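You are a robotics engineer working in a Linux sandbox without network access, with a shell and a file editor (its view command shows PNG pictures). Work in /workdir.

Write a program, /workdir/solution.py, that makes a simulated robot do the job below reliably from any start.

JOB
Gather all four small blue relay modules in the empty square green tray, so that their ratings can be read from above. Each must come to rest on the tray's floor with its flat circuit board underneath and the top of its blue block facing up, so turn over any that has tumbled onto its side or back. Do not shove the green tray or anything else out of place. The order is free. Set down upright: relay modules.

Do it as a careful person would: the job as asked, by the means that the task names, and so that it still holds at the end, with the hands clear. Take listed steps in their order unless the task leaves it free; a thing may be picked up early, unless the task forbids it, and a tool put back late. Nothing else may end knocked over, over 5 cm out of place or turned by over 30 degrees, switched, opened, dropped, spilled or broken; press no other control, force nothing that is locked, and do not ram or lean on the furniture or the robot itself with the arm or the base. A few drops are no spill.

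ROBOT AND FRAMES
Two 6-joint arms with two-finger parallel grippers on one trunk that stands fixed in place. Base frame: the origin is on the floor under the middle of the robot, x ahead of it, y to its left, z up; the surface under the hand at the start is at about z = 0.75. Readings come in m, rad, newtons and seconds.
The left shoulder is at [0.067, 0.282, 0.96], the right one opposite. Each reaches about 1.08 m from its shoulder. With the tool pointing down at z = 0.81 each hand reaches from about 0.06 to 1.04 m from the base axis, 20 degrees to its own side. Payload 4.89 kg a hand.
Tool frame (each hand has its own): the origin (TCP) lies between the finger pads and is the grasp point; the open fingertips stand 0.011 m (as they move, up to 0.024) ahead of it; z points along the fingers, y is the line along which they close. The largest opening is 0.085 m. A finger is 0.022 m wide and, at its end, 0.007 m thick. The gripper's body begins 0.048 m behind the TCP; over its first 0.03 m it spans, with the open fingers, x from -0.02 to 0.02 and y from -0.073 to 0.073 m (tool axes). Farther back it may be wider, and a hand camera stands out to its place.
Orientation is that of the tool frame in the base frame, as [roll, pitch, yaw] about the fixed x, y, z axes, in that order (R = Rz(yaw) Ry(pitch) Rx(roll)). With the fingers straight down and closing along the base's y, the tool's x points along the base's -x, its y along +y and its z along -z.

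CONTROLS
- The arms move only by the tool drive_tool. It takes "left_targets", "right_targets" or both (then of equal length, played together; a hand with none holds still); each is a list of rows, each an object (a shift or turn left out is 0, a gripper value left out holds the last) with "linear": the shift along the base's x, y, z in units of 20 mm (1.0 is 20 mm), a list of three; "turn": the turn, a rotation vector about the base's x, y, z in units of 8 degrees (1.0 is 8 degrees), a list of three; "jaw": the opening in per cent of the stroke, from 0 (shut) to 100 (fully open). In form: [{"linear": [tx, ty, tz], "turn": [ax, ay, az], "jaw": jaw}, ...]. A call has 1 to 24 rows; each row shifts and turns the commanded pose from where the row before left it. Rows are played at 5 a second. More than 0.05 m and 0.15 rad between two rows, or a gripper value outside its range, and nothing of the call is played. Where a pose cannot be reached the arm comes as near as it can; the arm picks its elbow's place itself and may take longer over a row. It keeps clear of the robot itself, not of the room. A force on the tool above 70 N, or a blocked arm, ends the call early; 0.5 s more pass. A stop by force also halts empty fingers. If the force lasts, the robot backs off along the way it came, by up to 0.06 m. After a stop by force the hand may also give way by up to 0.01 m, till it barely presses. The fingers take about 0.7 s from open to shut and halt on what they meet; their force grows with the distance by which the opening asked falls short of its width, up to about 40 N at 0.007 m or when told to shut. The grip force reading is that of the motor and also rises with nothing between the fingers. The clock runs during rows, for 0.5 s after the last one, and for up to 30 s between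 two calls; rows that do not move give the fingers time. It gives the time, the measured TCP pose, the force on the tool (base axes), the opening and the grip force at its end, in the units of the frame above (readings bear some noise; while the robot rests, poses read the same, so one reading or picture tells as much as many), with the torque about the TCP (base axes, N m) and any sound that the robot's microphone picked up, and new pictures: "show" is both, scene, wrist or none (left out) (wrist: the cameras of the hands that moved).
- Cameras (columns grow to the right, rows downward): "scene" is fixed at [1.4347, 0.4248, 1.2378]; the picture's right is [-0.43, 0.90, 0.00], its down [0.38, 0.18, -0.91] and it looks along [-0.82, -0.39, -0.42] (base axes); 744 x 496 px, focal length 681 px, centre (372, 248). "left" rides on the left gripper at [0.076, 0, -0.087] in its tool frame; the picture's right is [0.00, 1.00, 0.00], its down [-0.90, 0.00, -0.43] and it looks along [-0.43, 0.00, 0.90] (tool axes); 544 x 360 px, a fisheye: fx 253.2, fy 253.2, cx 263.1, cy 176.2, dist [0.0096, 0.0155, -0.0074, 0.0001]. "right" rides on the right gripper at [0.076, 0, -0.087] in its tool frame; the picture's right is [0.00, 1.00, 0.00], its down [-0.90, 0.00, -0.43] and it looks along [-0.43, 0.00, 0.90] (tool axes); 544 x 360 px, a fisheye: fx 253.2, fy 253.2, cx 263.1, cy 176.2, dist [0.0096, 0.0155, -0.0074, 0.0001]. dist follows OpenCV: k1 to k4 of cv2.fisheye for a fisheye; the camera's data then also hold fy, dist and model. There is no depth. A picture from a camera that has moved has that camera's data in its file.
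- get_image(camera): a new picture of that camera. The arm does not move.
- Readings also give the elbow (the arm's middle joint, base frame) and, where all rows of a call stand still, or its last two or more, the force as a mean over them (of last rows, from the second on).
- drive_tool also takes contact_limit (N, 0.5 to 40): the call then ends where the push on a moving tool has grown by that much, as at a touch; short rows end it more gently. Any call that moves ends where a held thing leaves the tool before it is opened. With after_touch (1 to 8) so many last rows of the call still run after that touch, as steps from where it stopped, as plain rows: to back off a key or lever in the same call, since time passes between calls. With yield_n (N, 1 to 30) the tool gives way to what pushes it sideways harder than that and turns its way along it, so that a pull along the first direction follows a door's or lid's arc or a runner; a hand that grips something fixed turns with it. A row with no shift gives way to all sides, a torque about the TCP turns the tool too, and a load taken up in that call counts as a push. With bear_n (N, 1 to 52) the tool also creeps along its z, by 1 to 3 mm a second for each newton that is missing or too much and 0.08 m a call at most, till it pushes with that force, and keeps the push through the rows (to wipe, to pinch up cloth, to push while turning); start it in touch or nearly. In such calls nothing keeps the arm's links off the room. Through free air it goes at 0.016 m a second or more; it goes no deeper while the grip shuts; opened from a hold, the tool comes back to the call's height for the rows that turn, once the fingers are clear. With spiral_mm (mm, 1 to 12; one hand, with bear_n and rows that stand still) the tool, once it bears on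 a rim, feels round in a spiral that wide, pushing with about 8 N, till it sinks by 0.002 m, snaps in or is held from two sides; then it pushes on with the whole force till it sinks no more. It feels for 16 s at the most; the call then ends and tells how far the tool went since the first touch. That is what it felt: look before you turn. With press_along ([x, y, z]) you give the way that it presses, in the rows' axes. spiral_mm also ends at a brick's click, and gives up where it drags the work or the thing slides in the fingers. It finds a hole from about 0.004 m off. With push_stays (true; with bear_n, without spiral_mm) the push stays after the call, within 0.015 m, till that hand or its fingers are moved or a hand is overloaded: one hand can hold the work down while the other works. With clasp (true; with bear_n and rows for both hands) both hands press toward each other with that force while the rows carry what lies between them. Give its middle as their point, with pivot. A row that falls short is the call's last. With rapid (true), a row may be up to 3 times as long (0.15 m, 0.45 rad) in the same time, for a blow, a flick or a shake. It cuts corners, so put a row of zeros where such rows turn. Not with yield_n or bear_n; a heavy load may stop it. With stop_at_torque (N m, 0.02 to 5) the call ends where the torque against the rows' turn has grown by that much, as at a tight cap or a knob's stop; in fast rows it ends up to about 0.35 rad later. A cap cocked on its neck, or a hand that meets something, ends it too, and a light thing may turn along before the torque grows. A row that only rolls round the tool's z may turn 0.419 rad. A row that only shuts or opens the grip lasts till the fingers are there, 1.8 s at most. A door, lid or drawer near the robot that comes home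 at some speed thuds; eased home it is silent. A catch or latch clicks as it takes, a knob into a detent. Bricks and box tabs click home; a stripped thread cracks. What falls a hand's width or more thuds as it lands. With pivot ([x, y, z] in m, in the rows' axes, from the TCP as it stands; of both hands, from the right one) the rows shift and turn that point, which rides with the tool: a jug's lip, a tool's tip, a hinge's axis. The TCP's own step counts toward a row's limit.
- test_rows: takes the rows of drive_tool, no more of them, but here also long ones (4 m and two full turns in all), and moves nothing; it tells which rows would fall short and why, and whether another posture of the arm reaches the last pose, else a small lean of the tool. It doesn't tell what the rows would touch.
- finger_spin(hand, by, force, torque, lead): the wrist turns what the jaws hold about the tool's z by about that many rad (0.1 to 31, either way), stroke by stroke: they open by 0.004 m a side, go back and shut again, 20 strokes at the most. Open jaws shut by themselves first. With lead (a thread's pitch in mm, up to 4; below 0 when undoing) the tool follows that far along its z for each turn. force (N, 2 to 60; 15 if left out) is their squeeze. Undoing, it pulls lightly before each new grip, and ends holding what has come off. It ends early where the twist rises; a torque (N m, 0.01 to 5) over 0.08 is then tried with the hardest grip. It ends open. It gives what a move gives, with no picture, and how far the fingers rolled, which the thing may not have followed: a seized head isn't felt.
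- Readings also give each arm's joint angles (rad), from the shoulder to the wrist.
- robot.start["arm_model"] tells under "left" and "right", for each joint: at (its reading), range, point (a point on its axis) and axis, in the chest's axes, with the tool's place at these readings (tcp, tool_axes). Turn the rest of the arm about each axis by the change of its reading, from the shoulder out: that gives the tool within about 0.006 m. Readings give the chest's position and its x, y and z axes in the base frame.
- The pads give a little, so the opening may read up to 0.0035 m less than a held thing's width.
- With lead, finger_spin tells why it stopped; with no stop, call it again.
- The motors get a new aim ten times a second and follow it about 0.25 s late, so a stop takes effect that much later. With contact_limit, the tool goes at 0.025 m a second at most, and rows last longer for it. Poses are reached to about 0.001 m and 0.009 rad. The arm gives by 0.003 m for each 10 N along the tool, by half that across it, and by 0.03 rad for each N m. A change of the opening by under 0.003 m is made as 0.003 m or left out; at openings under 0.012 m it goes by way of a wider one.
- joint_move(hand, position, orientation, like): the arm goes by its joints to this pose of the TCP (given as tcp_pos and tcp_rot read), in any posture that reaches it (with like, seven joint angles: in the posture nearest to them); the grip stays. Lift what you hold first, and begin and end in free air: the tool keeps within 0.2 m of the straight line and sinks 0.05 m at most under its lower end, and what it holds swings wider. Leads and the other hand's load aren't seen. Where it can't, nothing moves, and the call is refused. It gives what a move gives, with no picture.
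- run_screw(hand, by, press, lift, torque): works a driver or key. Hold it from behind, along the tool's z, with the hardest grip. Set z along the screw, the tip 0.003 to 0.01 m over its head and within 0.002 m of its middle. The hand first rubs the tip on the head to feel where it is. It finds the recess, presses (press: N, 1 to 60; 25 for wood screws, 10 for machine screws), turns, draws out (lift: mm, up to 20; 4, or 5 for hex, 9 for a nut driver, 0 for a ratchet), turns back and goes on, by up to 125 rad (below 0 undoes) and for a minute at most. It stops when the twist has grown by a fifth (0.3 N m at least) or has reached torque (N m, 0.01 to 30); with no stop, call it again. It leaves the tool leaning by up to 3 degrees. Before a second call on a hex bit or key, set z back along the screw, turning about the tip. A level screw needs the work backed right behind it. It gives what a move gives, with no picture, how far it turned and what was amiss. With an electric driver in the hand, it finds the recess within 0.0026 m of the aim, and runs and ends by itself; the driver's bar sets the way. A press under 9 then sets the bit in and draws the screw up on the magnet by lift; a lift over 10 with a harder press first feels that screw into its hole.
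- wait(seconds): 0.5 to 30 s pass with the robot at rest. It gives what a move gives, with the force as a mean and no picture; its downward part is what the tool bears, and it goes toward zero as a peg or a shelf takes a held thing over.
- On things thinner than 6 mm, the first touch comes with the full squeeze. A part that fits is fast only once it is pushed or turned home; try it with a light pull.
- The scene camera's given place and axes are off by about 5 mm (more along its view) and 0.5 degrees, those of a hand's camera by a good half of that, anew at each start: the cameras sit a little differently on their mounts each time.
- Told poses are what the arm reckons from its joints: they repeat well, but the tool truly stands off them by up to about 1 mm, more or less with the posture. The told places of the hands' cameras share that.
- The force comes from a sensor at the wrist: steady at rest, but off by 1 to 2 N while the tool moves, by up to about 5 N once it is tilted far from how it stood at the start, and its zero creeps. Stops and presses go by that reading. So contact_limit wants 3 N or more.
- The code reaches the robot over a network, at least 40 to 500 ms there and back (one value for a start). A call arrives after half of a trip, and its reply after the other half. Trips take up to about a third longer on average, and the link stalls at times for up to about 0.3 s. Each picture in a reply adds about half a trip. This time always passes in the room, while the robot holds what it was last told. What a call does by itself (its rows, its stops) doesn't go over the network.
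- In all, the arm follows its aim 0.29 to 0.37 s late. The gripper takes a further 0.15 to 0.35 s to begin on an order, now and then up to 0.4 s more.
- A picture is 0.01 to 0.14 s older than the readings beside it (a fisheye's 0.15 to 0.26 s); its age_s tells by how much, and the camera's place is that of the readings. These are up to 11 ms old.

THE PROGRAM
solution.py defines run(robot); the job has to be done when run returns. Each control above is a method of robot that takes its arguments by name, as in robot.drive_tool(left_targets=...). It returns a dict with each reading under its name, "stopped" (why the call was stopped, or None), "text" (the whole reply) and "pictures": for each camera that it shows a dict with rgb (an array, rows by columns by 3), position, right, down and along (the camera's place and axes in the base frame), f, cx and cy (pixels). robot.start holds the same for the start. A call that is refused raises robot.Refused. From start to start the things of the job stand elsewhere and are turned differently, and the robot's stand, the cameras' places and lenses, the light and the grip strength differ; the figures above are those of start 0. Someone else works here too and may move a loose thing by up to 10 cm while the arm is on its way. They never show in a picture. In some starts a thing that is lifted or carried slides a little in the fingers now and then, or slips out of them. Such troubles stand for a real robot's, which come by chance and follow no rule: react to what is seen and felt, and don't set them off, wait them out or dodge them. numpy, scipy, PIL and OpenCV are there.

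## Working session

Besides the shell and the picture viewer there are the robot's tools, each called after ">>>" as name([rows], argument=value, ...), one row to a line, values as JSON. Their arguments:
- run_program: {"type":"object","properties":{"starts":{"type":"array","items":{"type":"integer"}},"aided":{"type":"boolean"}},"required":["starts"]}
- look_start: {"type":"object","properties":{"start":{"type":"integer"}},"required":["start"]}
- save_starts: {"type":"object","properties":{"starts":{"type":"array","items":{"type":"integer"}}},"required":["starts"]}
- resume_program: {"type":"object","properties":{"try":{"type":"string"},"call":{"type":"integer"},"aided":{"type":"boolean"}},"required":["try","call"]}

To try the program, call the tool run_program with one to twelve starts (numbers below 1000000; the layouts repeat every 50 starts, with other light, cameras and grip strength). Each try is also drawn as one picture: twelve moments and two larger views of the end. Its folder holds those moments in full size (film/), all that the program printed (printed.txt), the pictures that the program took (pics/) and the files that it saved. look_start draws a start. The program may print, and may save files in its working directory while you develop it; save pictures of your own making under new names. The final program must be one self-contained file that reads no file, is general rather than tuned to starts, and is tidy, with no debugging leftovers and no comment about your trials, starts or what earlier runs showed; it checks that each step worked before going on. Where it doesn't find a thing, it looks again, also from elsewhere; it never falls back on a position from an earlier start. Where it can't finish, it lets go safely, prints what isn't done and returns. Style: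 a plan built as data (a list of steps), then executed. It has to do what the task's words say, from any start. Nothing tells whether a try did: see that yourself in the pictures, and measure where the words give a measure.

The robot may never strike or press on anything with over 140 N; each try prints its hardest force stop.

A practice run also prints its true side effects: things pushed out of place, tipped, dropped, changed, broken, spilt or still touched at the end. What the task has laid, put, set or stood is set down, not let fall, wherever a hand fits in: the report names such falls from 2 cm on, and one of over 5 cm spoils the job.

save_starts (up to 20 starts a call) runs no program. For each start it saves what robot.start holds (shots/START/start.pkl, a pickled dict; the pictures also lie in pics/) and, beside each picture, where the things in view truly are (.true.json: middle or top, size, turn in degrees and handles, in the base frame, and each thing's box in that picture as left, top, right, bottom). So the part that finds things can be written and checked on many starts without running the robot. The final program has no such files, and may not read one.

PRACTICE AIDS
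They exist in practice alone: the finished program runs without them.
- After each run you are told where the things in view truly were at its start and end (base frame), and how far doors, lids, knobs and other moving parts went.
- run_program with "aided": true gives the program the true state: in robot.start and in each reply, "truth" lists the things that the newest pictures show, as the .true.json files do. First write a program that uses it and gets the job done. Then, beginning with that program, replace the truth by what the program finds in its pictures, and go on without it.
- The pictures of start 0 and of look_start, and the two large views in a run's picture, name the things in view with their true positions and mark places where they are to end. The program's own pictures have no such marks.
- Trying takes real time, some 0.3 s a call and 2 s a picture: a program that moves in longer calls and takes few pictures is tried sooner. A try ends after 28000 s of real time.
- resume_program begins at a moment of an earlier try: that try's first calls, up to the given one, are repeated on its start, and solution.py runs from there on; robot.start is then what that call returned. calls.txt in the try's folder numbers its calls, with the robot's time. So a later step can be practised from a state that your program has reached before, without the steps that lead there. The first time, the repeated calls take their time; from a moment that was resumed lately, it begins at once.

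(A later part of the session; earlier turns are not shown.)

```bash
cd /workdir && cat src/c_* src/d_* src/e_*
```

```text
# ---------------------------------------------------------------------------- fitting box models

def face_cover(boxes, rays, softness):
    """How much of each ray's pixel each face covers; the boxes are given from the camera's place."""
    faces = boxes[:, FACES]
    middles = faces.mean(axis=2)
    outward = unit(middles - boxes.mean(axis=1, keepdims=True))
    facing = (outward * middles).sum(axis=-1) < 0
    sides = unit(np.cross(faces, np.roll(faces, -1, axis=2)))
    sides *= np.sign((sides * middles[:, :, None]).sum(axis=-1))[..., None] / softness
    edge = np.tanh(sides[facing].astype(np.float32) @ rays.T)
    cover = np.zeros((*facing.shape, len(rays)), np.float32)
    cover[facing] = np.maximum(edge[:, 0] + edge[:, 2], 0) * np.maximum(edge[:, 1] + edge[:, 3], 0) / 4
    # A box hides another if it lies wholly beyond one of that one's visible faces.
    beyond = np.einsum("afk,bck->abfc", outward, boxes) - (outward * middles).sum(axis=-1)[:, None, :, None]
    hidden_by = ((beyond.min(axis=-1) > -1e-5) & facing[:, None]).any(axis=-1)
    open_share = 1 - np.minimum(cover.sum(axis=1), 1)
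    for index, in_front in enumerate(hidden_by):
        cover[index] *= open_share[in_front].prod(axis=0)
    return cover.reshape(-1, len(rays)).T


class Patch:
    """The part of a view around a thing of one colour, and how it would look without that thing."""

    TINT_WEIGHT = 60.0

    def __init__(self, view, centre, radius, tint_of, ignore=()):
        self.view = view
        reach = radius * view.lens[0] / norm(centre - view.camera.p) * 1.2 + 8
        size = view.rgb.shape[1::-1]
        self.corner = np.clip(view.project(centre) - reach, 0, np.subtract(size, 8)).astype(int)
        end = np.clip(view.project(centre) + reach, self.corner + 8, size).astype(int)
        window = self.window = np.s_[self.corner[1]:end[1], self.corner[0]:end[0]]
        rgb = view.rgb[window]
        self.rays = view.rays[window] @ view.camera.R.T.astype(np.float32)
        self.usable = view.visible[window] & ~grown(self.silhouette(ignore), 1)
        tint = tint_of(blurred(rgb, 0.6))
        plain = (~grown(blurred(tint, 0.8) > 0.4, 2) & view.visible[window]).astype(np.float32)[..., None]
        weighted = np.dstack([rgb * plain, plain])
        spread = weighted + sum(w * blurred(weighted, s) for s, w in ((1.5, 1e-2), (5, 1e-4), (15, 1e-6)))
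        background = spread[..., :3] / (spread[..., 3:] + 1e-15)
        ambient = np.minimum(tint_of(background), 0.5)
        self.tint = ramp((tint - ambient) / (1 - ambient), 0.3, 0.7) * (1 - plain[..., 0])
        self.background = np.dstack([background, np.zeros_like(tint)])
        self.seen = np.dstack([rgb, self.TINT_WEIGHT * self.tint])

    def silhouette(self, boxes):
        return self.view.silhouette(boxes)[self.window]

    def pixels_around(self, boxes, margin):
        inside = self.silhouette(boxes)
        chosen = grown(inside, margin) & self.usable
        return self.rays[chosen], self.seen[chosen] - self.background[chosen], self.background[chosen]


def robust(residual):
    return np.sqrt((residual ** 2).sum(axis=-1) + 15.0 ** 2)


def fit_boxes(patches, boxes_in, spreads, rounds=8):
    """Find the parameters with which a box model looks most like the patches.

    boxes_in(parameters, view) gives the model's boxes, and spreads tells how far each parameter may
    plausibly lie from zero. Returns the parameters and how much of the pictures the model explains.
    """
    spreads = np.asarray(spreads, float)
    count, probe = len(spreads), 0.003
    state, gain, pixels = np.zeros(count), 0.0, []
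    for number in range(rounds + 1):
        if number % 4 == 0:
            pixels = [patch.pixels_around(boxes_in(state * spreads, patch.view), 5) for patch in patches]
        curvature, slope, gain = 30 * np.eye(count), -30 * state, 0.0
        for patch, (rays, wanted, background) in zip(patches, pixels):
            if len(rays) < 20:
                continue
            view = patch.view
            softness = (2.0 if number < rounds // 3 else 1.1) / view.lens[0]
            probes = np.vstack([state, state + probe * np.eye(count)]) if number < rounds else [state]
            covers = [face_cover(boxes_in(s * spreads, view) - view.camera.p, rays, softness) for s in probes]
            cover = covers[0]
            front = wanted + cover.sum(axis=1, keepdims=True) * background
            mean = front.sum(axis=0) / (cover.sum() + 1)
            colours = np.linalg.solve(cover.T @ cover + 0.5 * np.eye(cover.shape[1]), cover.T @ front + 0.5 * mean)
            colours = np.clip(colours, 0, 255).astype(np.float32)
            colours[:, 3] = Patch.TINT_WEIGHT
            drawn = [c @ colours - c.sum(axis=1, keepdims=True) * background for c in covers]
            residual = wanted - drawn[0]
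            gain += float((robust(wanted) - robust(residual)).sum())
            if number < rounds:
                weight = robust(residual)[:, None] ** -0.5
                jacobian = np.array([((d - drawn[0]) * weight).ravel() for d in drawn[1:]]) / probe
                curvature += jacobian @ jacobian.T
                slope += jacobian @ (residual * weight).ravel()
        if number < rounds:
            step = 1.3 * np.linalg.solve(curvature + 0.002 * np.diag(np.diag(curvature)), slope)
            state += step / max(1.0, np.abs(step).max() / 0.7)
    return state * spreads, gain


def fit_pose(patches, shape, pose, freedoms, rounds=8):
    """Refine a pose along the given twists, each scaled to its plausible error."""
    amounts, gain = fit_boxes(patches, lambda a, _: pose.nudged(a @ freedoms)(shape), np.ones(len(freedoms)), rounds)
    return pose.nudged(amounts @ freedoms), gain


ANY_WAY = np.diag([4 * MM, 4 * MM, 4 * MM, 0.2, 0.2, 0.2])
LEVEL = ANY_WAY[[0, 1, 2, 5]]
SLIDING = ANY_WAY[[0, 1, 5]]


def darkness(rgb):
    return 2.5 * (0.95 - rgb[..., 0] / (np.percentile(rgb[..., 0], 85) + 1))


def mount_offset(views):
    """How far a hand's camera sits off its told place, from where its open fingers show."""
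    view = copy.copy(views[0])
    view.rgb = np.percentile([v.rgb for v in views], 85, axis=0).astype(np.float32)
    view.visible = np.ones_like(view.visible)
    pads = pad_boxes(view.opening) - MM * X  # their rounded edge shows a little short
    fingers = view.tool
    for _ in range(3):
        tips = fingers(np.array([[11, -46, 6], [11, 46, 6]]) * MM)
        patches = [Patch(view, tip, 7 * MM, darkness) for tip in tips]
        fingers, _ = fit_pose(patches, pads, fingers, ANY_WAY[:3], rounds=12)
    offset = view.tool.R.T @ (view.tool.p - fingers.p)
    return offset if norm(offset) < 15 * MM else np.zeros(3)


# ---------------------------------------------------------------------------- stereo

MAP_CORNER, MAP_SIZE = np.array([0.0, -0.8]), (1400, 1600)  # one cell is a millimetre


def plane_grid(low, high, cell, height):
    xs, ys = np.meshgrid(np.arange(low[0], high[0], cell), np.arange(low[1], high[1], cell))
    return np.dstack([xs, ys, np.full_like(xs, height)])


class TopView:
    """A view redrawn on the table's plane, ready for stereo matching of all but the known boxes."""

    CELL = 1.6 * MM

    def __init__(self, view, known):
        self.eye = view.camera.p
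        self.height = self.eye[2] - TABLE
        middle = view.on_plane(view.lens[2], view.lens[3], TABLE)[:2]
        self.corner = middle - 1.1 * self.height
        grid = plane_grid(self.corner, middle + 1.1 * self.height, self.CELL, TABLE)
        self.places = grid[..., :2]
        valid = (view.sample(view.visible & ~grown(view.silhouette(known), 4), grid) > 0.99).astype(np.float32)
        shade = np.log(view.sample(blurred(view.rgb, 0.6), grid) + 25) * valid[..., None]
        local_mean = blurred(shade, 2.5) / (blurred(valid, 2.5)[..., None] + 1e-6)
        self.detail = (shade - local_mean) * valid[..., None]
        levels = np.clip((blurred(shade, 0.6) - 3.2) * 100, 0, 255).astype(np.uint8)
        self.valid = ~grown(valid == 0, 3)
        self.edges = (cv2.Canny(levels, 12, 24, L2gradient=True) > 0) & self.valid

    def warp_from(self, other, rise):
        """The other top view as it would show here if everything stood that far above the table."""
        mine, theirs = 1 - rise / self.height, 1 - rise / other.height
        origin = other.eye[:2] + (self.eye[:2] + (self.corner - self.eye[:2]) * mine - other.eye[:2]) / theirs
        matrix = np.c_[mine / theirs * np.eye(2), (origin - other.corner) / self.CELL]
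        return cv2.warpAffine(other.detail, matrix, self.edges.shape[::-1],
                              flags=cv2.INTER_LINEAR | cv2.WARP_INVERSE_MAP)

    def edge_points(self, others):
        """This view's edges as points in space, without those that lie on the room's floor."""
        def window_sum(image):
            return cv2.GaussianBlur(cv2.transform(image, np.ones((1, 3))), (9, 9), 2.0)[self.edges]

        rises = np.r_[-TABLE + np.array([-0.06, 0, 0.06]), self.height * (1 - 1 / np.arange(0.92, 2.6, 0.022))]
        energy = window_sum(self.detail ** 2)
        matches = np.empty((len(rises), len(others), len(energy)), np.float32)
        for (i, rise), (j, other) in itertools.product(enumerate(rises), enumerate(others)):
            warped = self.warp_from(other, rise)
            matches[i, j] = 2 * window_sum(warped * self.detail) / (window_sum(warped ** 2) + energy)
        scores = np.sort(matches, axis=1)[:, -2:].mean(axis=1)
        peak, best = scores.argmax(axis=0), scores.max(axis=0)
        away = np.abs(np.arange(len(rises))[:, None] - peak)
        rival = np.where(away > 5, scores, -1).max(axis=0)
        weights = np.exp(20 * (scores - best)) * (away <= 2)
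        rise = rises @ weights / weights.sum(axis=0)
        sure = (best > 0.7) & (1 - rival > 1.4 * (1 - best) + 0.02)
        places = self.places[self.edges]
        points = np.c_[self.eye[:2] + (places - self.eye[:2]) * (1 - rise / self.height)[:, None], TABLE + rise]
        return points[sure & (rise > 0.003)]


def stereo_points(tops):
    """Points on the edges of the things that stand on the table, as far as two views agree on them."""
    clouds = [top.edge_points(sorted(tops, key=lambda other: norm(other.eye - top.eye))[1:5]) for top in tops]
    points = np.vstack(clouds)
    support = sum(np.isfinite(cKDTree(cloud).query(points, distance_upper_bound=3 * MM)[0]) for cloud in clouds)
    points = points[(support >= 2) & (points[:, 2] > TABLE + 6 * MM)]
    return points[cKDTree(points).query_ball_point(points, 6 * MM, return_length=True) >= 10]


def bare_table(tops):
    """A mask of the map where the table's faint grain, and nothing else, shows alike in the views."""
    sums = 0
    for top in tops:
        grain = top.detail.mean(axis=2)
        faint = top.valid & ~grown(abs(grain) > 0.08, 5)
        layers = np.dstack([grain, grain ** 2, np.ones_like(grain)]) * faint[..., None]
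        placing = np.c_[top.CELL * np.eye(2), top.corner - MAP_CORNER] / MM
        sums = sums + cv2.warpAffine(layers, placing, MAP_SIZE)
    total, squares, count = np.moveaxis(sums, -1, 0)
    return (blurred(total ** 2 - squares, 12) > 0.3 * blurred((count - 1) * squares, 12)) & (count > 2.5)


# ---------------------------------------------------------------------------- finding things

# How a module can lie on a flat surface: upright, on either side, on its back, on either end.
RESTS = [turn(axis, np.radians(angle)) for axis, angle in
         ((Y, 0), (Y, 94), (Y, -94), (Y, 180), (X, 93), (X, -115))]
GOOD_MATCH, FAIR_MATCH = 0.75, 0.62


def relay_blueness(rgb):
    """The sky blue of a relay's block, as against the navy and violet of handles and cases."""
    r, g, b = np.moveaxis(rgb, -1, 0)
    return blueness(rgb) * ramp((g - r) / np.maximum(b - r, 1), 0.15, 0.3)


def underside(pose):
    return pose(MODULE_CORNERS)[:, 2].min()


def standing(R, place, surface):
    """The pose of a module that rests on a surface at the given height."""
    return Pose(np.r_[place[:2], surface - (MODULE_CORNERS @ R[2]).min()], R)


def tilt(R):
    return np.degrees(np.arccos(np.clip(R[2, 2], -1, 1)))


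def within(pose, shape, margin, points):
    """Whether each point lies in the bounding box of a shape, grown by a margin."""
    local = pose.inverse()(points)
    return ((local > shape.min(axis=(0, 1)) - margin) & (local < shape.max(axis=(0, 1)) + margin)).all(axis=-1)


def boxes_of(poses):
    return [corners for pose in poses for corners in pose(MODULE)]


def match_of(patches, boxes):
    """From 0 to 1: how fully the colour fills the model's outline without spilling over it."""
    filled, total = 0.0, 40.0
    for patch in patches:
        inside = patch.silhouette(boxes)
        core = ~grown(~inside, 1) & patch.usable
        reach = 2 + 5 * MM * patch.view.lens[0] / norm(boxes[0][0] - patch.view.camera.p)
        around = grown(inside, reach) & ~grown(inside, 1) & patch.usable
        filled += patch.tint[core].sum()
        total += core.sum() + patch.tint[around].sum()
    return filled / total


def spread_views(views, points, count):
    """A few near views that show the points from directions as different as can be."""
    centre = points.reshape(-1, 3).mean(axis=0)
    views, chosen = [view for view in views if view.share_seen(points) > 0.7], []

    def merit(view):
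        way = view.camera.p - centre
        apart = min([norm(unit(way) - unit(other.camera.p - centre)) for other in chosen], default=1)
        return min(apart, 0.6) / norm(way) ** 2

    while views and len(chosen) < count:
        chosen.append(max(views, key=merit))
        views.remove(chosen[-1])
    return chosen


def coloured_spots(views, tint_of, size, heights):
    """Points that look coloured, in blobs of about that size, from most views; with those views."""
    blobs, lines = [], []
    for view in views:
        pixels = size * view.lens[0] / (view.camera.p[2] - TABLE)
        blob = blurred(ramp(tint_of(blurred(view.rgb, 0.6)), 0.45, 0.95) * view.visible, 0.25 * pixels)
        peaks = (blob > 0.45) & (blob >= cv2.dilate(blob, np.ones((9, 9))))
        blobs.append(blob)
        lines += [[view.on_plane(*middle, height) for height in heights]
                  for middle in cv2.connectedComponentsWithStats(peaks.astype(np.uint8))[3][1:]]
    if not lines:
        return []
    lines = np.array(lines)
    colour = np.array([view.sample(blob, lines) for view, blob in zip(views, blobs)])
    weight = np.array([view.sample(view.visible, lines) * unit(view.camera.p - lines)[..., 2] ** 4 for view in views])
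    support = (colour * weight).sum(axis=0) / (weight.sum(axis=0) + 0.4 * weight.max(axis=0) + 0.05)
    spots = []
    for line in np.argsort(-support.max(axis=1)):
        level = support[line].argmax()
        point = lines[line, level]
        on_map = (abs((point[:2] - MAP_CORNER) / MM / MAP_SIZE - 0.5) < 0.5).all()
        if on_map and support[line, level] > 0.3 and all(norm(point - other) > size for other, _ in spots):
            spots.append((point, [view for view, c in zip(views, colour[:, line, level]) if c > 0.4]))
    return spots


def rough_poses(patches, shape, centre, orientations, cell):
    """For each orientation, the score and pose near the centre where the outline covers the most colour."""
    grids = [plane_grid(centre - 50 * cell, centre + 50.5 * cell, cell, centre[2] + rise)
             for rise in (-4 * MM, 0, 4 * MM)]
    maps = [[cv2.remap(((2 * patch.tint - 1) * patch.usable).astype(np.float32),
                       (patch.view.project(grid) - patch.corner).astype(np.float32), None, cv2.INTER_LINEAR)
             for grid in grids] for patch in patches]
    found = []
    for R in orientations:
        boxes, scores = shape @ R.T, 0
        for patch, levels in zip(patches, maps):
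            way = centre - patch.view.camera.p
            outline = np.zeros((65, 65), np.float32)
            for corners in (boxes[..., :2] - boxes[..., 2:] * way[:2] / way[2]) / cell + 32:
                cv2.fillConvexPoly(outline, cv2.convexHull((corners * 16).astype(np.int32)), 1, shift=4)
            scores = scores + np.array([cv2.matchTemplate(level, outline, cv2.TM_CCORR) for level in levels])
        level, row, column = np.unravel_index(scores.argmax(), scores.shape)
        found.append((scores.max(), Pose(grids[level][row + 32, column + 32], R)))
    return sorted(found, key=lambda item: -item[0])


def module_at(views, centre, others):
    """The pose of the module near a point, whichever way it lies, and how well it matches."""
    views = spread_views(views, centre + BLOCK, 4)
    if len(views) < 2:
        return None, 0.0
    patches = [Patch(view, centre, 40 * MM, blueness, boxes_of(others)) for view in views]
    guesses = []
    for rest in RESTS:
        ranked = rough_poses(patches, MODULE, centre, [turn(Z, a * np.pi / 12) @ rest for a in range(24)], MM)
        guesses += [ranked[0], next(g for g in ranked if not g[1].near(ranked[0][1], 1, 60))]
    bar = 0.7 * max(score for score, _ in guesses)
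    if bar < 100:
        return None, 0.0
    fits = [fit_pose(patches, MODULE, pose, LEVEL, rounds=7) for score, pose in guesses if score >= bar]
    fits.sort(key=lambda fit: -fit[1])
    flat, flat_gain = fit_pose(patches, MODULE, fits[0][0], LEVEL)
    leaning, leaning_gain = max((fit_pose(patches, MODULE, pose, ANY_WAY, rounds=12) for pose, _ in fits[:3]),
                                key=lambda fit: fit[1])
    pose = leaning if leaning_gain > 1.01 * flat_gain and not leaning.near(flat, 1, 8) else flat
    match, height = match_of(patches, pose(MODULE)), underside(pose) - TABLE
    if pose is flat and height < 1.5 * MM:
        pose, _ = fit_pose(patches, MODULE, pose.shifted(-height * Z), SLIDING, rounds=5)
    return pose, match if height > -8 * MM else 0.0


def find_modules(views, known, wanted, decoys):
    """The poses of up to so many modules other than the known ones.

    Where good matches are too few, fair ones are taken too, unless they lie at a known decoy.
    """
    good, fair = [], []
    for point, showing in coloured_spots(views, relay_blueness, 17 * MM, TABLE + np.arange(9, 150, 3) * MM)[:20]:
        if len(good) == wanted:
            break
        if not any(within(pose, MODULE, 4 * MM, point) for pose in known + good):
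            pose, match = module_at(showing, point, known + good)
            if match > GOOD_MATCH:
                good.append(pose)
            elif match > FAIR_MATCH and all(norm(pose.p - decoy) > 0.02 for decoy in decoys):
                fair.append((match, pose))
    return (good + [pose for _, pose in sorted(fair, key=lambda item: -item[0])])[:wanted]


def track(views, shape, pose, freedoms, tint_of, ignore):
    """Refine the pose of a thing that should lie about there; gives the pose and how well it matches."""
    patches = [Patch(view, pose.p, norm(shape).max() + 12 * MM, tint_of, ignore) for view in views]
    pose, _ = fit_pose(patches, shape, pose, freedoms, rounds=12)
    return pose, match_of(patches, pose(shape))


def find_tray(views, ignore):
    for point, showing in coloured_spots(views, greenness, 80 * MM, [TABLE + 10 * MM])[:5]:
        centre = point - 10 * MM * Z
        showing = spread_views(showing, centre + TRAY, 4)
        if showing:
            patches = [Patch(view, centre, 0.12, greenness, ignore) for view in showing]
            _, pose = rough_poses(patches, TRAY, centre, [turn(Z, a * np.pi / 36) for a in range(18)], 3 * MM)[0]
            pose, match = track(showing, TRAY, Pose(np.r_[pose.p[:2], TABLE], pose.R), SLIDING, greenness, ignore)
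            if match > GOOD_MATCH:
                return pose
    return None
```

```bash
cd /workdir && cat src/f_* src/g_*
```

```text
# ---------------------------------------------------------------------------- arms

SHOULDERS = {"left": np.array([0.06, 0.42, 0.96]), "right": np.array([0.06, -0.42, 0.96])}
UPPER_ARM, FOREARM, WRIST_OFFSET, WRIST_LINK, TOOL_LENGTH = 0.425, 0.392, 0.134, 0.1, 0.242
WIDE_OPEN = 0.085


class Setback(Exception):
    """A step didn't work out, so the rest of its plan is void."""


class Posture:
    """How an arm stands with its TCP at a point and its fingers along a direction."""

    def __init__(self, hand, point, along):
        self.shoulder, self.point, self.along = SHOULDERS[hand], point, along
        wrist = point - TOOL_LENGTH * along
        way, offset = wrist - self.shoulder, -np.sign(self.shoulder[1]) * WRIST_OFFSET
        heading = np.arctan2(way[1], way[0]) - np.arcsin(offset / max(norm(way[:2]), WRIST_OFFSET))
        self.hinge = np.array([-np.sin(heading), np.cos(heading), 0])
        self.inward = unit(np.cross(self.hinge, along))
        self.wrist_joints = np.cumsum([wrist, WRIST_LINK * self.inward, -offset * self.hinge], axis=0)
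        self.stretch = norm(self.wrist_joints[-1] - self.shoulder)

    def reaches(self):
        return 0.2 < self.stretch < UPPER_ARM + FOREARM - 6 * MM

    def elbow(self):
        cosine = (UPPER_ARM ** 2 + self.stretch ** 2 - FOREARM ** 2) / (2 * UPPER_ARM * self.stretch)
        raised = turn(self.hinge, -np.arccos(min(cosine, 1)))
        return self.shoulder + UPPER_ARM * raised @ unit(self.wrist_joints[-1] - self.shoulder)

    def roll(self, R):
        """The angle of the last joint, which can't turn past half a turn either way."""
        return np.arctan2(np.cross(self.inward, R[:, 0]) @ self.along, self.inward @ R[:, 0])

    def tool(self, roll):
        x = turn(self.along, roll) @ self.inward
        return Pose(self.point, np.column_stack([x, np.cross(self.along, x), self.along]))


def posture_at(hand, tool):
    return Posture(hand, tool.p, tool.R[:, 2])


def line(hand, start, end, step=0.04):
    """Poses along a straight line; the hand turns the way round that its last joint allows."""
    ends = np.array([np.r_[tool.p, tool.R[:, 2], posture_at(hand, tool).roll(tool.R)] for tool in (start, end)])
    for count in range(int(norm(end.p - start.p) / step) + 1, 200):
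        poses = [Posture(hand, state[:3], unit(state[3:6])).tool(state[6]) for state in np.linspace(*ends, count + 1)]
        if all(one.near(other, 0.05, 8) for one, other in zip(poses, poses[1:])):
            return poses[1:]
    raise Setback(f"the {hand} wrist can't turn that way")


class Arms:
    """Drives the arms along lists of poses and keeps their latest readings."""

    def __init__(self, robot):
        self.robot, self.reply = robot, robot.start
        self.aims = {hand: self.tool(hand) for hand in HANDS}

    def tool(self, hand):
        return Pose(np.array(self.reply[f"{hand}_tcp_pos"], float),
                    Rotation.from_euler("xyz", self.reply[f"{hand}_tcp_rot"]).as_matrix())

    def opening(self, hand):
        return float(np.clip(self.reply[f"{hand}_gripper_width"], 0, WIDE_OPEN))

    def call(self, **arguments):
        try:
            self.reply = self.robot.drive_tool(**arguments)
        except self.robot.Refused as refusal:
            raise Setback(f"a move was refused: {refusal}") from refusal

    def follow(self, paths, **options):
        """Lead each hand through its poses. Returns False if a call was stopped on the way."""
        length = max(len(path) for path in paths.values())
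        for first in range(0, length, 24):
            targets, ends = {}, {}
            for hand, path in paths.items():
                poses = [self.aims[hand], *(path + path[-1:] * length)[first:min(first + 24, length)]]
                ends[hand] = poses[-1]
                targets[f"{hand}_targets"] = [{"linear": ((after.p - before.p) / 0.02).tolist(),
                                               "turn": (np.degrees(turn_between(before.R, after.R)) / 8).tolist()}
                                              for before, after in zip(poses, poses[1:])]
            self.call(**targets, **options)
            for hand, end in ends.items():
                # Rows add to the robot's own aim, which is told nowhere: keep the copy near the readings.
                tool = self.tool(hand)
                lag = np.r_[end.p - tool.p, turn_between(tool.R, end.R)]
                arrived = not self.reply["stopped"] and tool.near(end, 5 * MM, 3)
                self.aims[hand] = tool.nudged(0.6 * lag) if arrived else tool
            if self.reply["stopped"]:
                return False
        return True

    def move(self, hand, goal, step=0.04, **options):
        return self.follow({hand: line(hand, self.aims[hand], goal, step)}, **options)

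    def set_jaw(self, hand, opening):
        self.call(**{f"{hand}_targets": [{"jaw": float(np.clip(100 * opening / WIDE_OPEN, 0, 100))}]})

    def look(self, *hands):
        """A view from each of these hands, once the arms have come to rest."""
        self.reply = self.robot.wait(seconds=0.5)
        return [View(self.robot.get_image(camera=hand)["pictures"][hand], hand, self.tool(hand), self.opening(hand))
                for hand in hands]


# ---------------------------------------------------------------------------- keeping clear

MODULE_POINTS = surface_points([SOLDER_PINS, TERMINAL, BLOCK], 5 * MM)
WRIST_UNDERSIDE = 0.045 * np.array([-Z] + [turn(Z, k * np.pi / 5) @ turn(Y, dip) @ X
                                           for dip in (0, 0.5, 1.0) for k in range(10)])


@lru_cache(maxsize=None)
def hand_points(opening_mm):
    """Points on either pad and on the rest of the hand, in the tool frame."""
    boxes = finger_boxes(opening_mm * MM)
    return (surface_points(boxes[:2], 4 * MM), surface_points(boxes[2:4], 4 * MM),
            surface_points(boxes[4:] + HAND_FITTINGS, 13 * MM))


def arm_points(hand, tool, opening):
    """Points on either pad, on the rest of the hand, and on the wrist and forearm."""
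    posture = posture_at(hand, tool)
    joints = [tool(-0.135 * Z), *posture.wrist_joints, (posture.wrist_joints[-1] + posture.elbow()) / 2]
    middles = np.vstack([np.linspace(a, b + 0.15 * (b - a), 4) for a, b in zip(joints, joints[1:])])
    return [*map(tool, hand_points(round(opening / MM))), (middles[:, None] + WRIST_UNDERSIDE).reshape(-1, 3)]


class HeightMap:
    """The heights of the obstacles, as they are and grown sideways and upward in steps."""

    STEP, MARGIN = 2 * MM, 20 * MM

    def __init__(self, points, boxes):
        heights = np.zeros(MAP_SIZE[::-1], np.uint8)
        for corners in sorted(boxes, key=lambda corners: corners[:, 2].max()):
            outline = ((corners[:, :2] - MAP_CORNER) / MM).round().astype(np.int32)
            cv2.fillConvexPoly(heights, cv2.convexHull(outline), (corners[:, 2].max() - TABLE) / MM)
        np.maximum.at(heights, self.cells(points), np.clip((points[:, 2] - TABLE) / MM, 0, 230).astype(np.uint8))
        levels = [heights]
        for _ in range(round(self.MARGIN / self.STEP)):
            wider = cv2.dilate(levels[-1], disc(self.STEP / MM))
            levels.append(wider + (wider > 0) * np.uint8(self.STEP / MM))
        self.levels = np.dstack(levels)

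    @staticmethod
    def cells(points):
        cells = np.clip(((points[..., :2] - MAP_CORNER) / MM + 0.5).astype(int), 0, np.subtract(MAP_SIZE, 1))
        return cells[..., 1], cells[..., 0]

    def crowding(self, points, wanted):
        """A cost for coming nearer to an obstacle than wanted."""
        clear = self.levels[self.cells(points)] < np.maximum((points[:, 2:] - TABLE) / MM, 1)
        gap, hits = clear.all(axis=0).sum() * self.STEP, (~clear[:, 0]).sum()
        return 4 * max(1 - gap / wanted, 0) ** 2 + 4 * np.log1p(hits)

    def rise_to_clear(self, points):
        """How far the points have to go up to keep the full margin from the table and all on it."""
        tops = TABLE + np.maximum(self.levels[self.cells(points)][:, -1] * MM, self.MARGIN)
        return (tops - points[:, 2]).max()


# ---------------------------------------------------------------------------- choosing a move

Grip = namedtuple("Grip", "cost tool width opening")  # the tool's pose is in the module's frame
Goal = namedtuple("Goal", "cost pose")
Move = namedtuple("Move", "cost hand module grip goal")

RELEASE_GAP = 6 * MM
MAX_LEAN = np.radians(68)
SLOTS = np.array([[x, y, 0] for x in (-18, 18) for y in (-22.2, 22.2)]) * MM
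SOLID_PARTS = np.array([BOARD, TERMINAL, BLOCK])


def floor_cost(gap):
    """A cost for bringing the pads within that gap of the surface under a module."""
    return np.maximum(1 - gap / (6 * MM), 0) ** 2 * 0.6 + np.maximum(1 - gap / MM, 0)


def pad_reach(width, up):
    """How far the closed pads reach below the TCP; up is given in the tool's axes."""
    return -(pad_boxes(width) @ up).min()


def grips_along(axis, R, ups):
    """The grips of a tool turned by R, which closes along one of the module's axes."""
    sides, depths = np.arange(-15, 16, 1.5) * MM, np.arange(-12, 12, 0.5) * MM
    sides += BLOCK.mean(axis=0) @ R[:, 0]
    spans = np.sort(SOLID_PARTS[:, [0, 7], axis])

    def covered(slack, lift=np.zeros(3)):
        """The area of each part that a pad covers, for each place of its tip."""
        areas = []
        for low, high in SOLID_PARTS[:, [0, 7]]:
            shares = np.insert(np.indices((12, 12)).reshape(2, -1).T + 0.5, axis, 0, axis=1) / 12
            x, _, z = ((low + shares * (high - low) - lift) @ R).T
            count = (abs(x - sides[:, None]) < 11 * MM + slack).astype(float) @ (z[:, None] < depths + slack)
            areas.append(count / len(x) * np.delete(high - low, axis).prod())
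        return np.dstack(areas)

    surely, maybe = covered(-1.5 * MM), covered(2 * MM) > 0
    passed = sum(covered(2 * MM, height * MM * up) for up in ups for height in (0, 8, 16)) > 0
    best = {}
    for (i, j), parts in ((ij, maybe[ij]) for ij in zip(*np.nonzero(surely.any(axis=2)))):
        ends = spans[parts, 0].min(), spans[parts, 1].max()
        area = min(surely[i, j, abs(spans[:, k] - ends[k]) < 0.5 * MM].sum() for k in (0, 1))
        if area == 0:
            continue
        width, middle = ends[1] - ends[0], np.mean(ends)
        tool = Pose(R @ [sides[i], 0, depths[j] - fingertip(width)] + middle * R[:, 1], R)
        gaps = [tool.p @ up - pad_reach(width, up @ R) - (MODULE_CORNERS @ up).min() for up in ups]
        shallow = max(1 - np.sqrt(surely[i, j] @ (1, 0.4, 1)) / (13 * MM), 0)
        cost = 24 * shallow ** 2 + 2 * np.exp(-np.sqrt(area) / (3 * MM)) + sum(map(floor_cost, gaps))
        grip = Grip(cost, tool, width, 2 * abs(spans[passed[i, j]] - middle).max() + RELEASE_GAP)
        if gaps[0] > MM and cost < best.get((i // 2, ends), (10,))[0]:
            best[i // 2, ends] = grip
    return list(best.values())


def grip_families(ups):
    """Lists of like grips for a module whose up direction, in its own frame, is one now and another later."""
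    for axis, closing in enumerate(np.eye(3)):
        if abs(ups @ closing).max() > 0.65:
            continue
        down = -unit(ups.sum(axis=0) * (1 - closing))
        for lean in np.radians([0, 5, -5, 10, -10, 15, -15, 22, -22, 30, -30, 40, -40]):
            along = turn(closing, lean) @ down
            if (ups @ -along).min() < np.cos(MAX_LEAN - 0.1):
                continue
            tight = grips_along(axis, np.column_stack([np.cross(closing, along), closing, along]), ups)
            grips = [grip._replace(cost=grip.cost + extra, opening=grip.opening + wider * MM)
                     for grip in tight for extra, wider in ((0.9, 1), (0, 9))]
            yield grips
            yield [grip._replace(tool=grip.tool @ Pose(np.zeros(3), turn(Z, np.pi))) for grip in grips]


def pose_cost(heights, hand, tool, opening, blocked):
    """What speaks against having a hand there: what it comes near or has met before, its lean and stretch."""
    posture, lean = posture_at(hand, tool), np.arccos(min(-tool.R[2, 2], 1))
    above = posture_at(hand, tool.shifted(0.1 * Z))
    roll = abs(posture.roll(tool.R))
    if lean > MAX_LEAN or roll > 2.9 or not (posture.reaches() and above.reaches()):
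        return np.inf
    groups = arm_points(hand, tool, opening)
    lowest = min(points[:, 2].min() for points in groups[2:]) - TABLE
    return (sum(heights.crowding(points, wanted * MM) for points, wanted in zip(groups, (6, 6, 18, 22)))
            + (4 * max(1 - lowest / (18 * MM), 0)) ** 2 + 2 * sum(tool.near(other, 12 * MM, 20) for other in blocked)
            + lean ** 2 + 0.05 * roll + 0.5 * above.stretch + ramp(above.stretch, 0.78, 0.82))


def best_goal(heights, hand, held, opening, goals, blocked, bound=np.inf):
    """The cheapest goal, with its whole cost, for a module held like that; None if none is under the bound."""
    best, grip = None, held.inverse()
    for goal in goals:
        if goal.cost < bound:
            tool = goal.pose @ grip
            gap = tool.p[2] - pad_reach(opening, tool.R[2]) - underside(goal.pose)
            cost = goal.cost + floor_cost(gap) + pose_cost(heights, hand, tool, opening, blocked)
            if cost < bound:
                best, bound = Goal(cost, goal.pose), cost
    return best


def best_move(heights, module, goals, blocked):
    """The cheapest way to take a module to one of the goals."""
    best, rests = Move(np.inf, None, module, None, None), {}
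    for goal in sorted(goals, key=lambda goal: goal.cost):
        rests.setdefault(tuple(goal.pose.R[2].round(3)), []).append(goal)
    for up, goals in rests.items():
        if goals[0].cost >= best.cost:
            break
        picks = []
        for grips, hand in itertools.product(grip_families(np.array([module.R[2], up])), HANDS):
            pick = Move(best.cost - goals[0].cost, hand, module, None, None)
            for grip in sorted(grips, key=lambda grip: grip.cost):
                if grip.cost < pick.cost:
                    cost = grip.cost + pose_cost(heights, hand, module @ grip.tool, grip.opening, blocked)
                    pick = pick._replace(cost=cost, grip=grip) if cost < pick.cost else pick
            picks += [pick] if pick.grip else []
        for pick in sorted(picks, key=lambda pick: pick.cost):
            goal = best_goal(heights, pick.hand, pick.grip.tool.inverse(), pick.grip.width + RELEASE_GAP,
                             goals, blocked, best.cost - pick.cost)
            if goal:
                best = pick._replace(cost=pick.cost + goal.cost, goal=goal.pose)
    return best


def spaced_out(goals, distance, count):
    """The cheapest goals that differ from each other."""
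    kept = []
    for goal in sorted(goals, key=lambda goal: goal.cost):
        if len(kept) < count and not any(goal.pose.near(other.pose, distance, 20) for other in kept):
            kept.append(goal)
    return kept


def tray_goals(heights, tray):
    """Places in the tray: its free slots, and at a higher cost wherever else a module fits in."""
    goals, nudges = [], np.arange(-12, 21, 2) * MM
    for slot, dx, dy, quarter in itertools.product(SLOTS, nudges, nudges, (0, 1)):
        pose = tray @ standing(turn(Z, quarter * np.pi / 2), slot - np.sign(slot) * (dx, dy, 0), TRAY_FLOOR)
        crowding = heights.crowding(pose(MODULE_POINTS), 6 * MM)
        if crowding < 2:
            goals.append(Goal(crowding + np.interp(np.hypot(dx, dy) / MM + 15 * quarter, (0, 2, 6, 40), (0, 1, 8, 10)), pose))
    return [Goal(cost, pose.nudged(np.r_[0, 0, 0, angle * Z]))
            for cost, pose in spaced_out(goals, 1.5 * MM, 8) + spaced_out(goals, 8 * MM, 10) for angle in (0, np.pi)]


def work_left(R):
    """A cost for the moves that a module lying like that on the table still needs."""
    return 7 + 12 * round(tilt(R) / 90)


def table_goals(heights, bare, near):
    """Roomy places on the bare table near the given points, for every way but on end."""
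    free = bare & (heights.levels[..., 2] == 0)
    room = cv2.distanceTransform(free.astype(np.uint8), cv2.DIST_L2, 5)[::15, ::15] * MM
    spots = []
    for row, column in np.argwhere(room > 25 * MM):
        place = np.r_[MAP_CORNER + 15 * MM * np.array([column, row]), TABLE]
        cost = 3 * max(1 - room[row, column] / 0.06, 0) + sum(3 * norm(place - point) for point in near)
        spots.append(Goal(cost, Pose(place, np.eye(3))))
    return [Goal(cost + work_left(rest), standing(turn(Z, k * np.pi / 6) @ rest, spot.p, TABLE))
            for cost, spot in spaced_out(spots, 0.05, 5) for rest in RESTS[:4] for k in range(12)]
```

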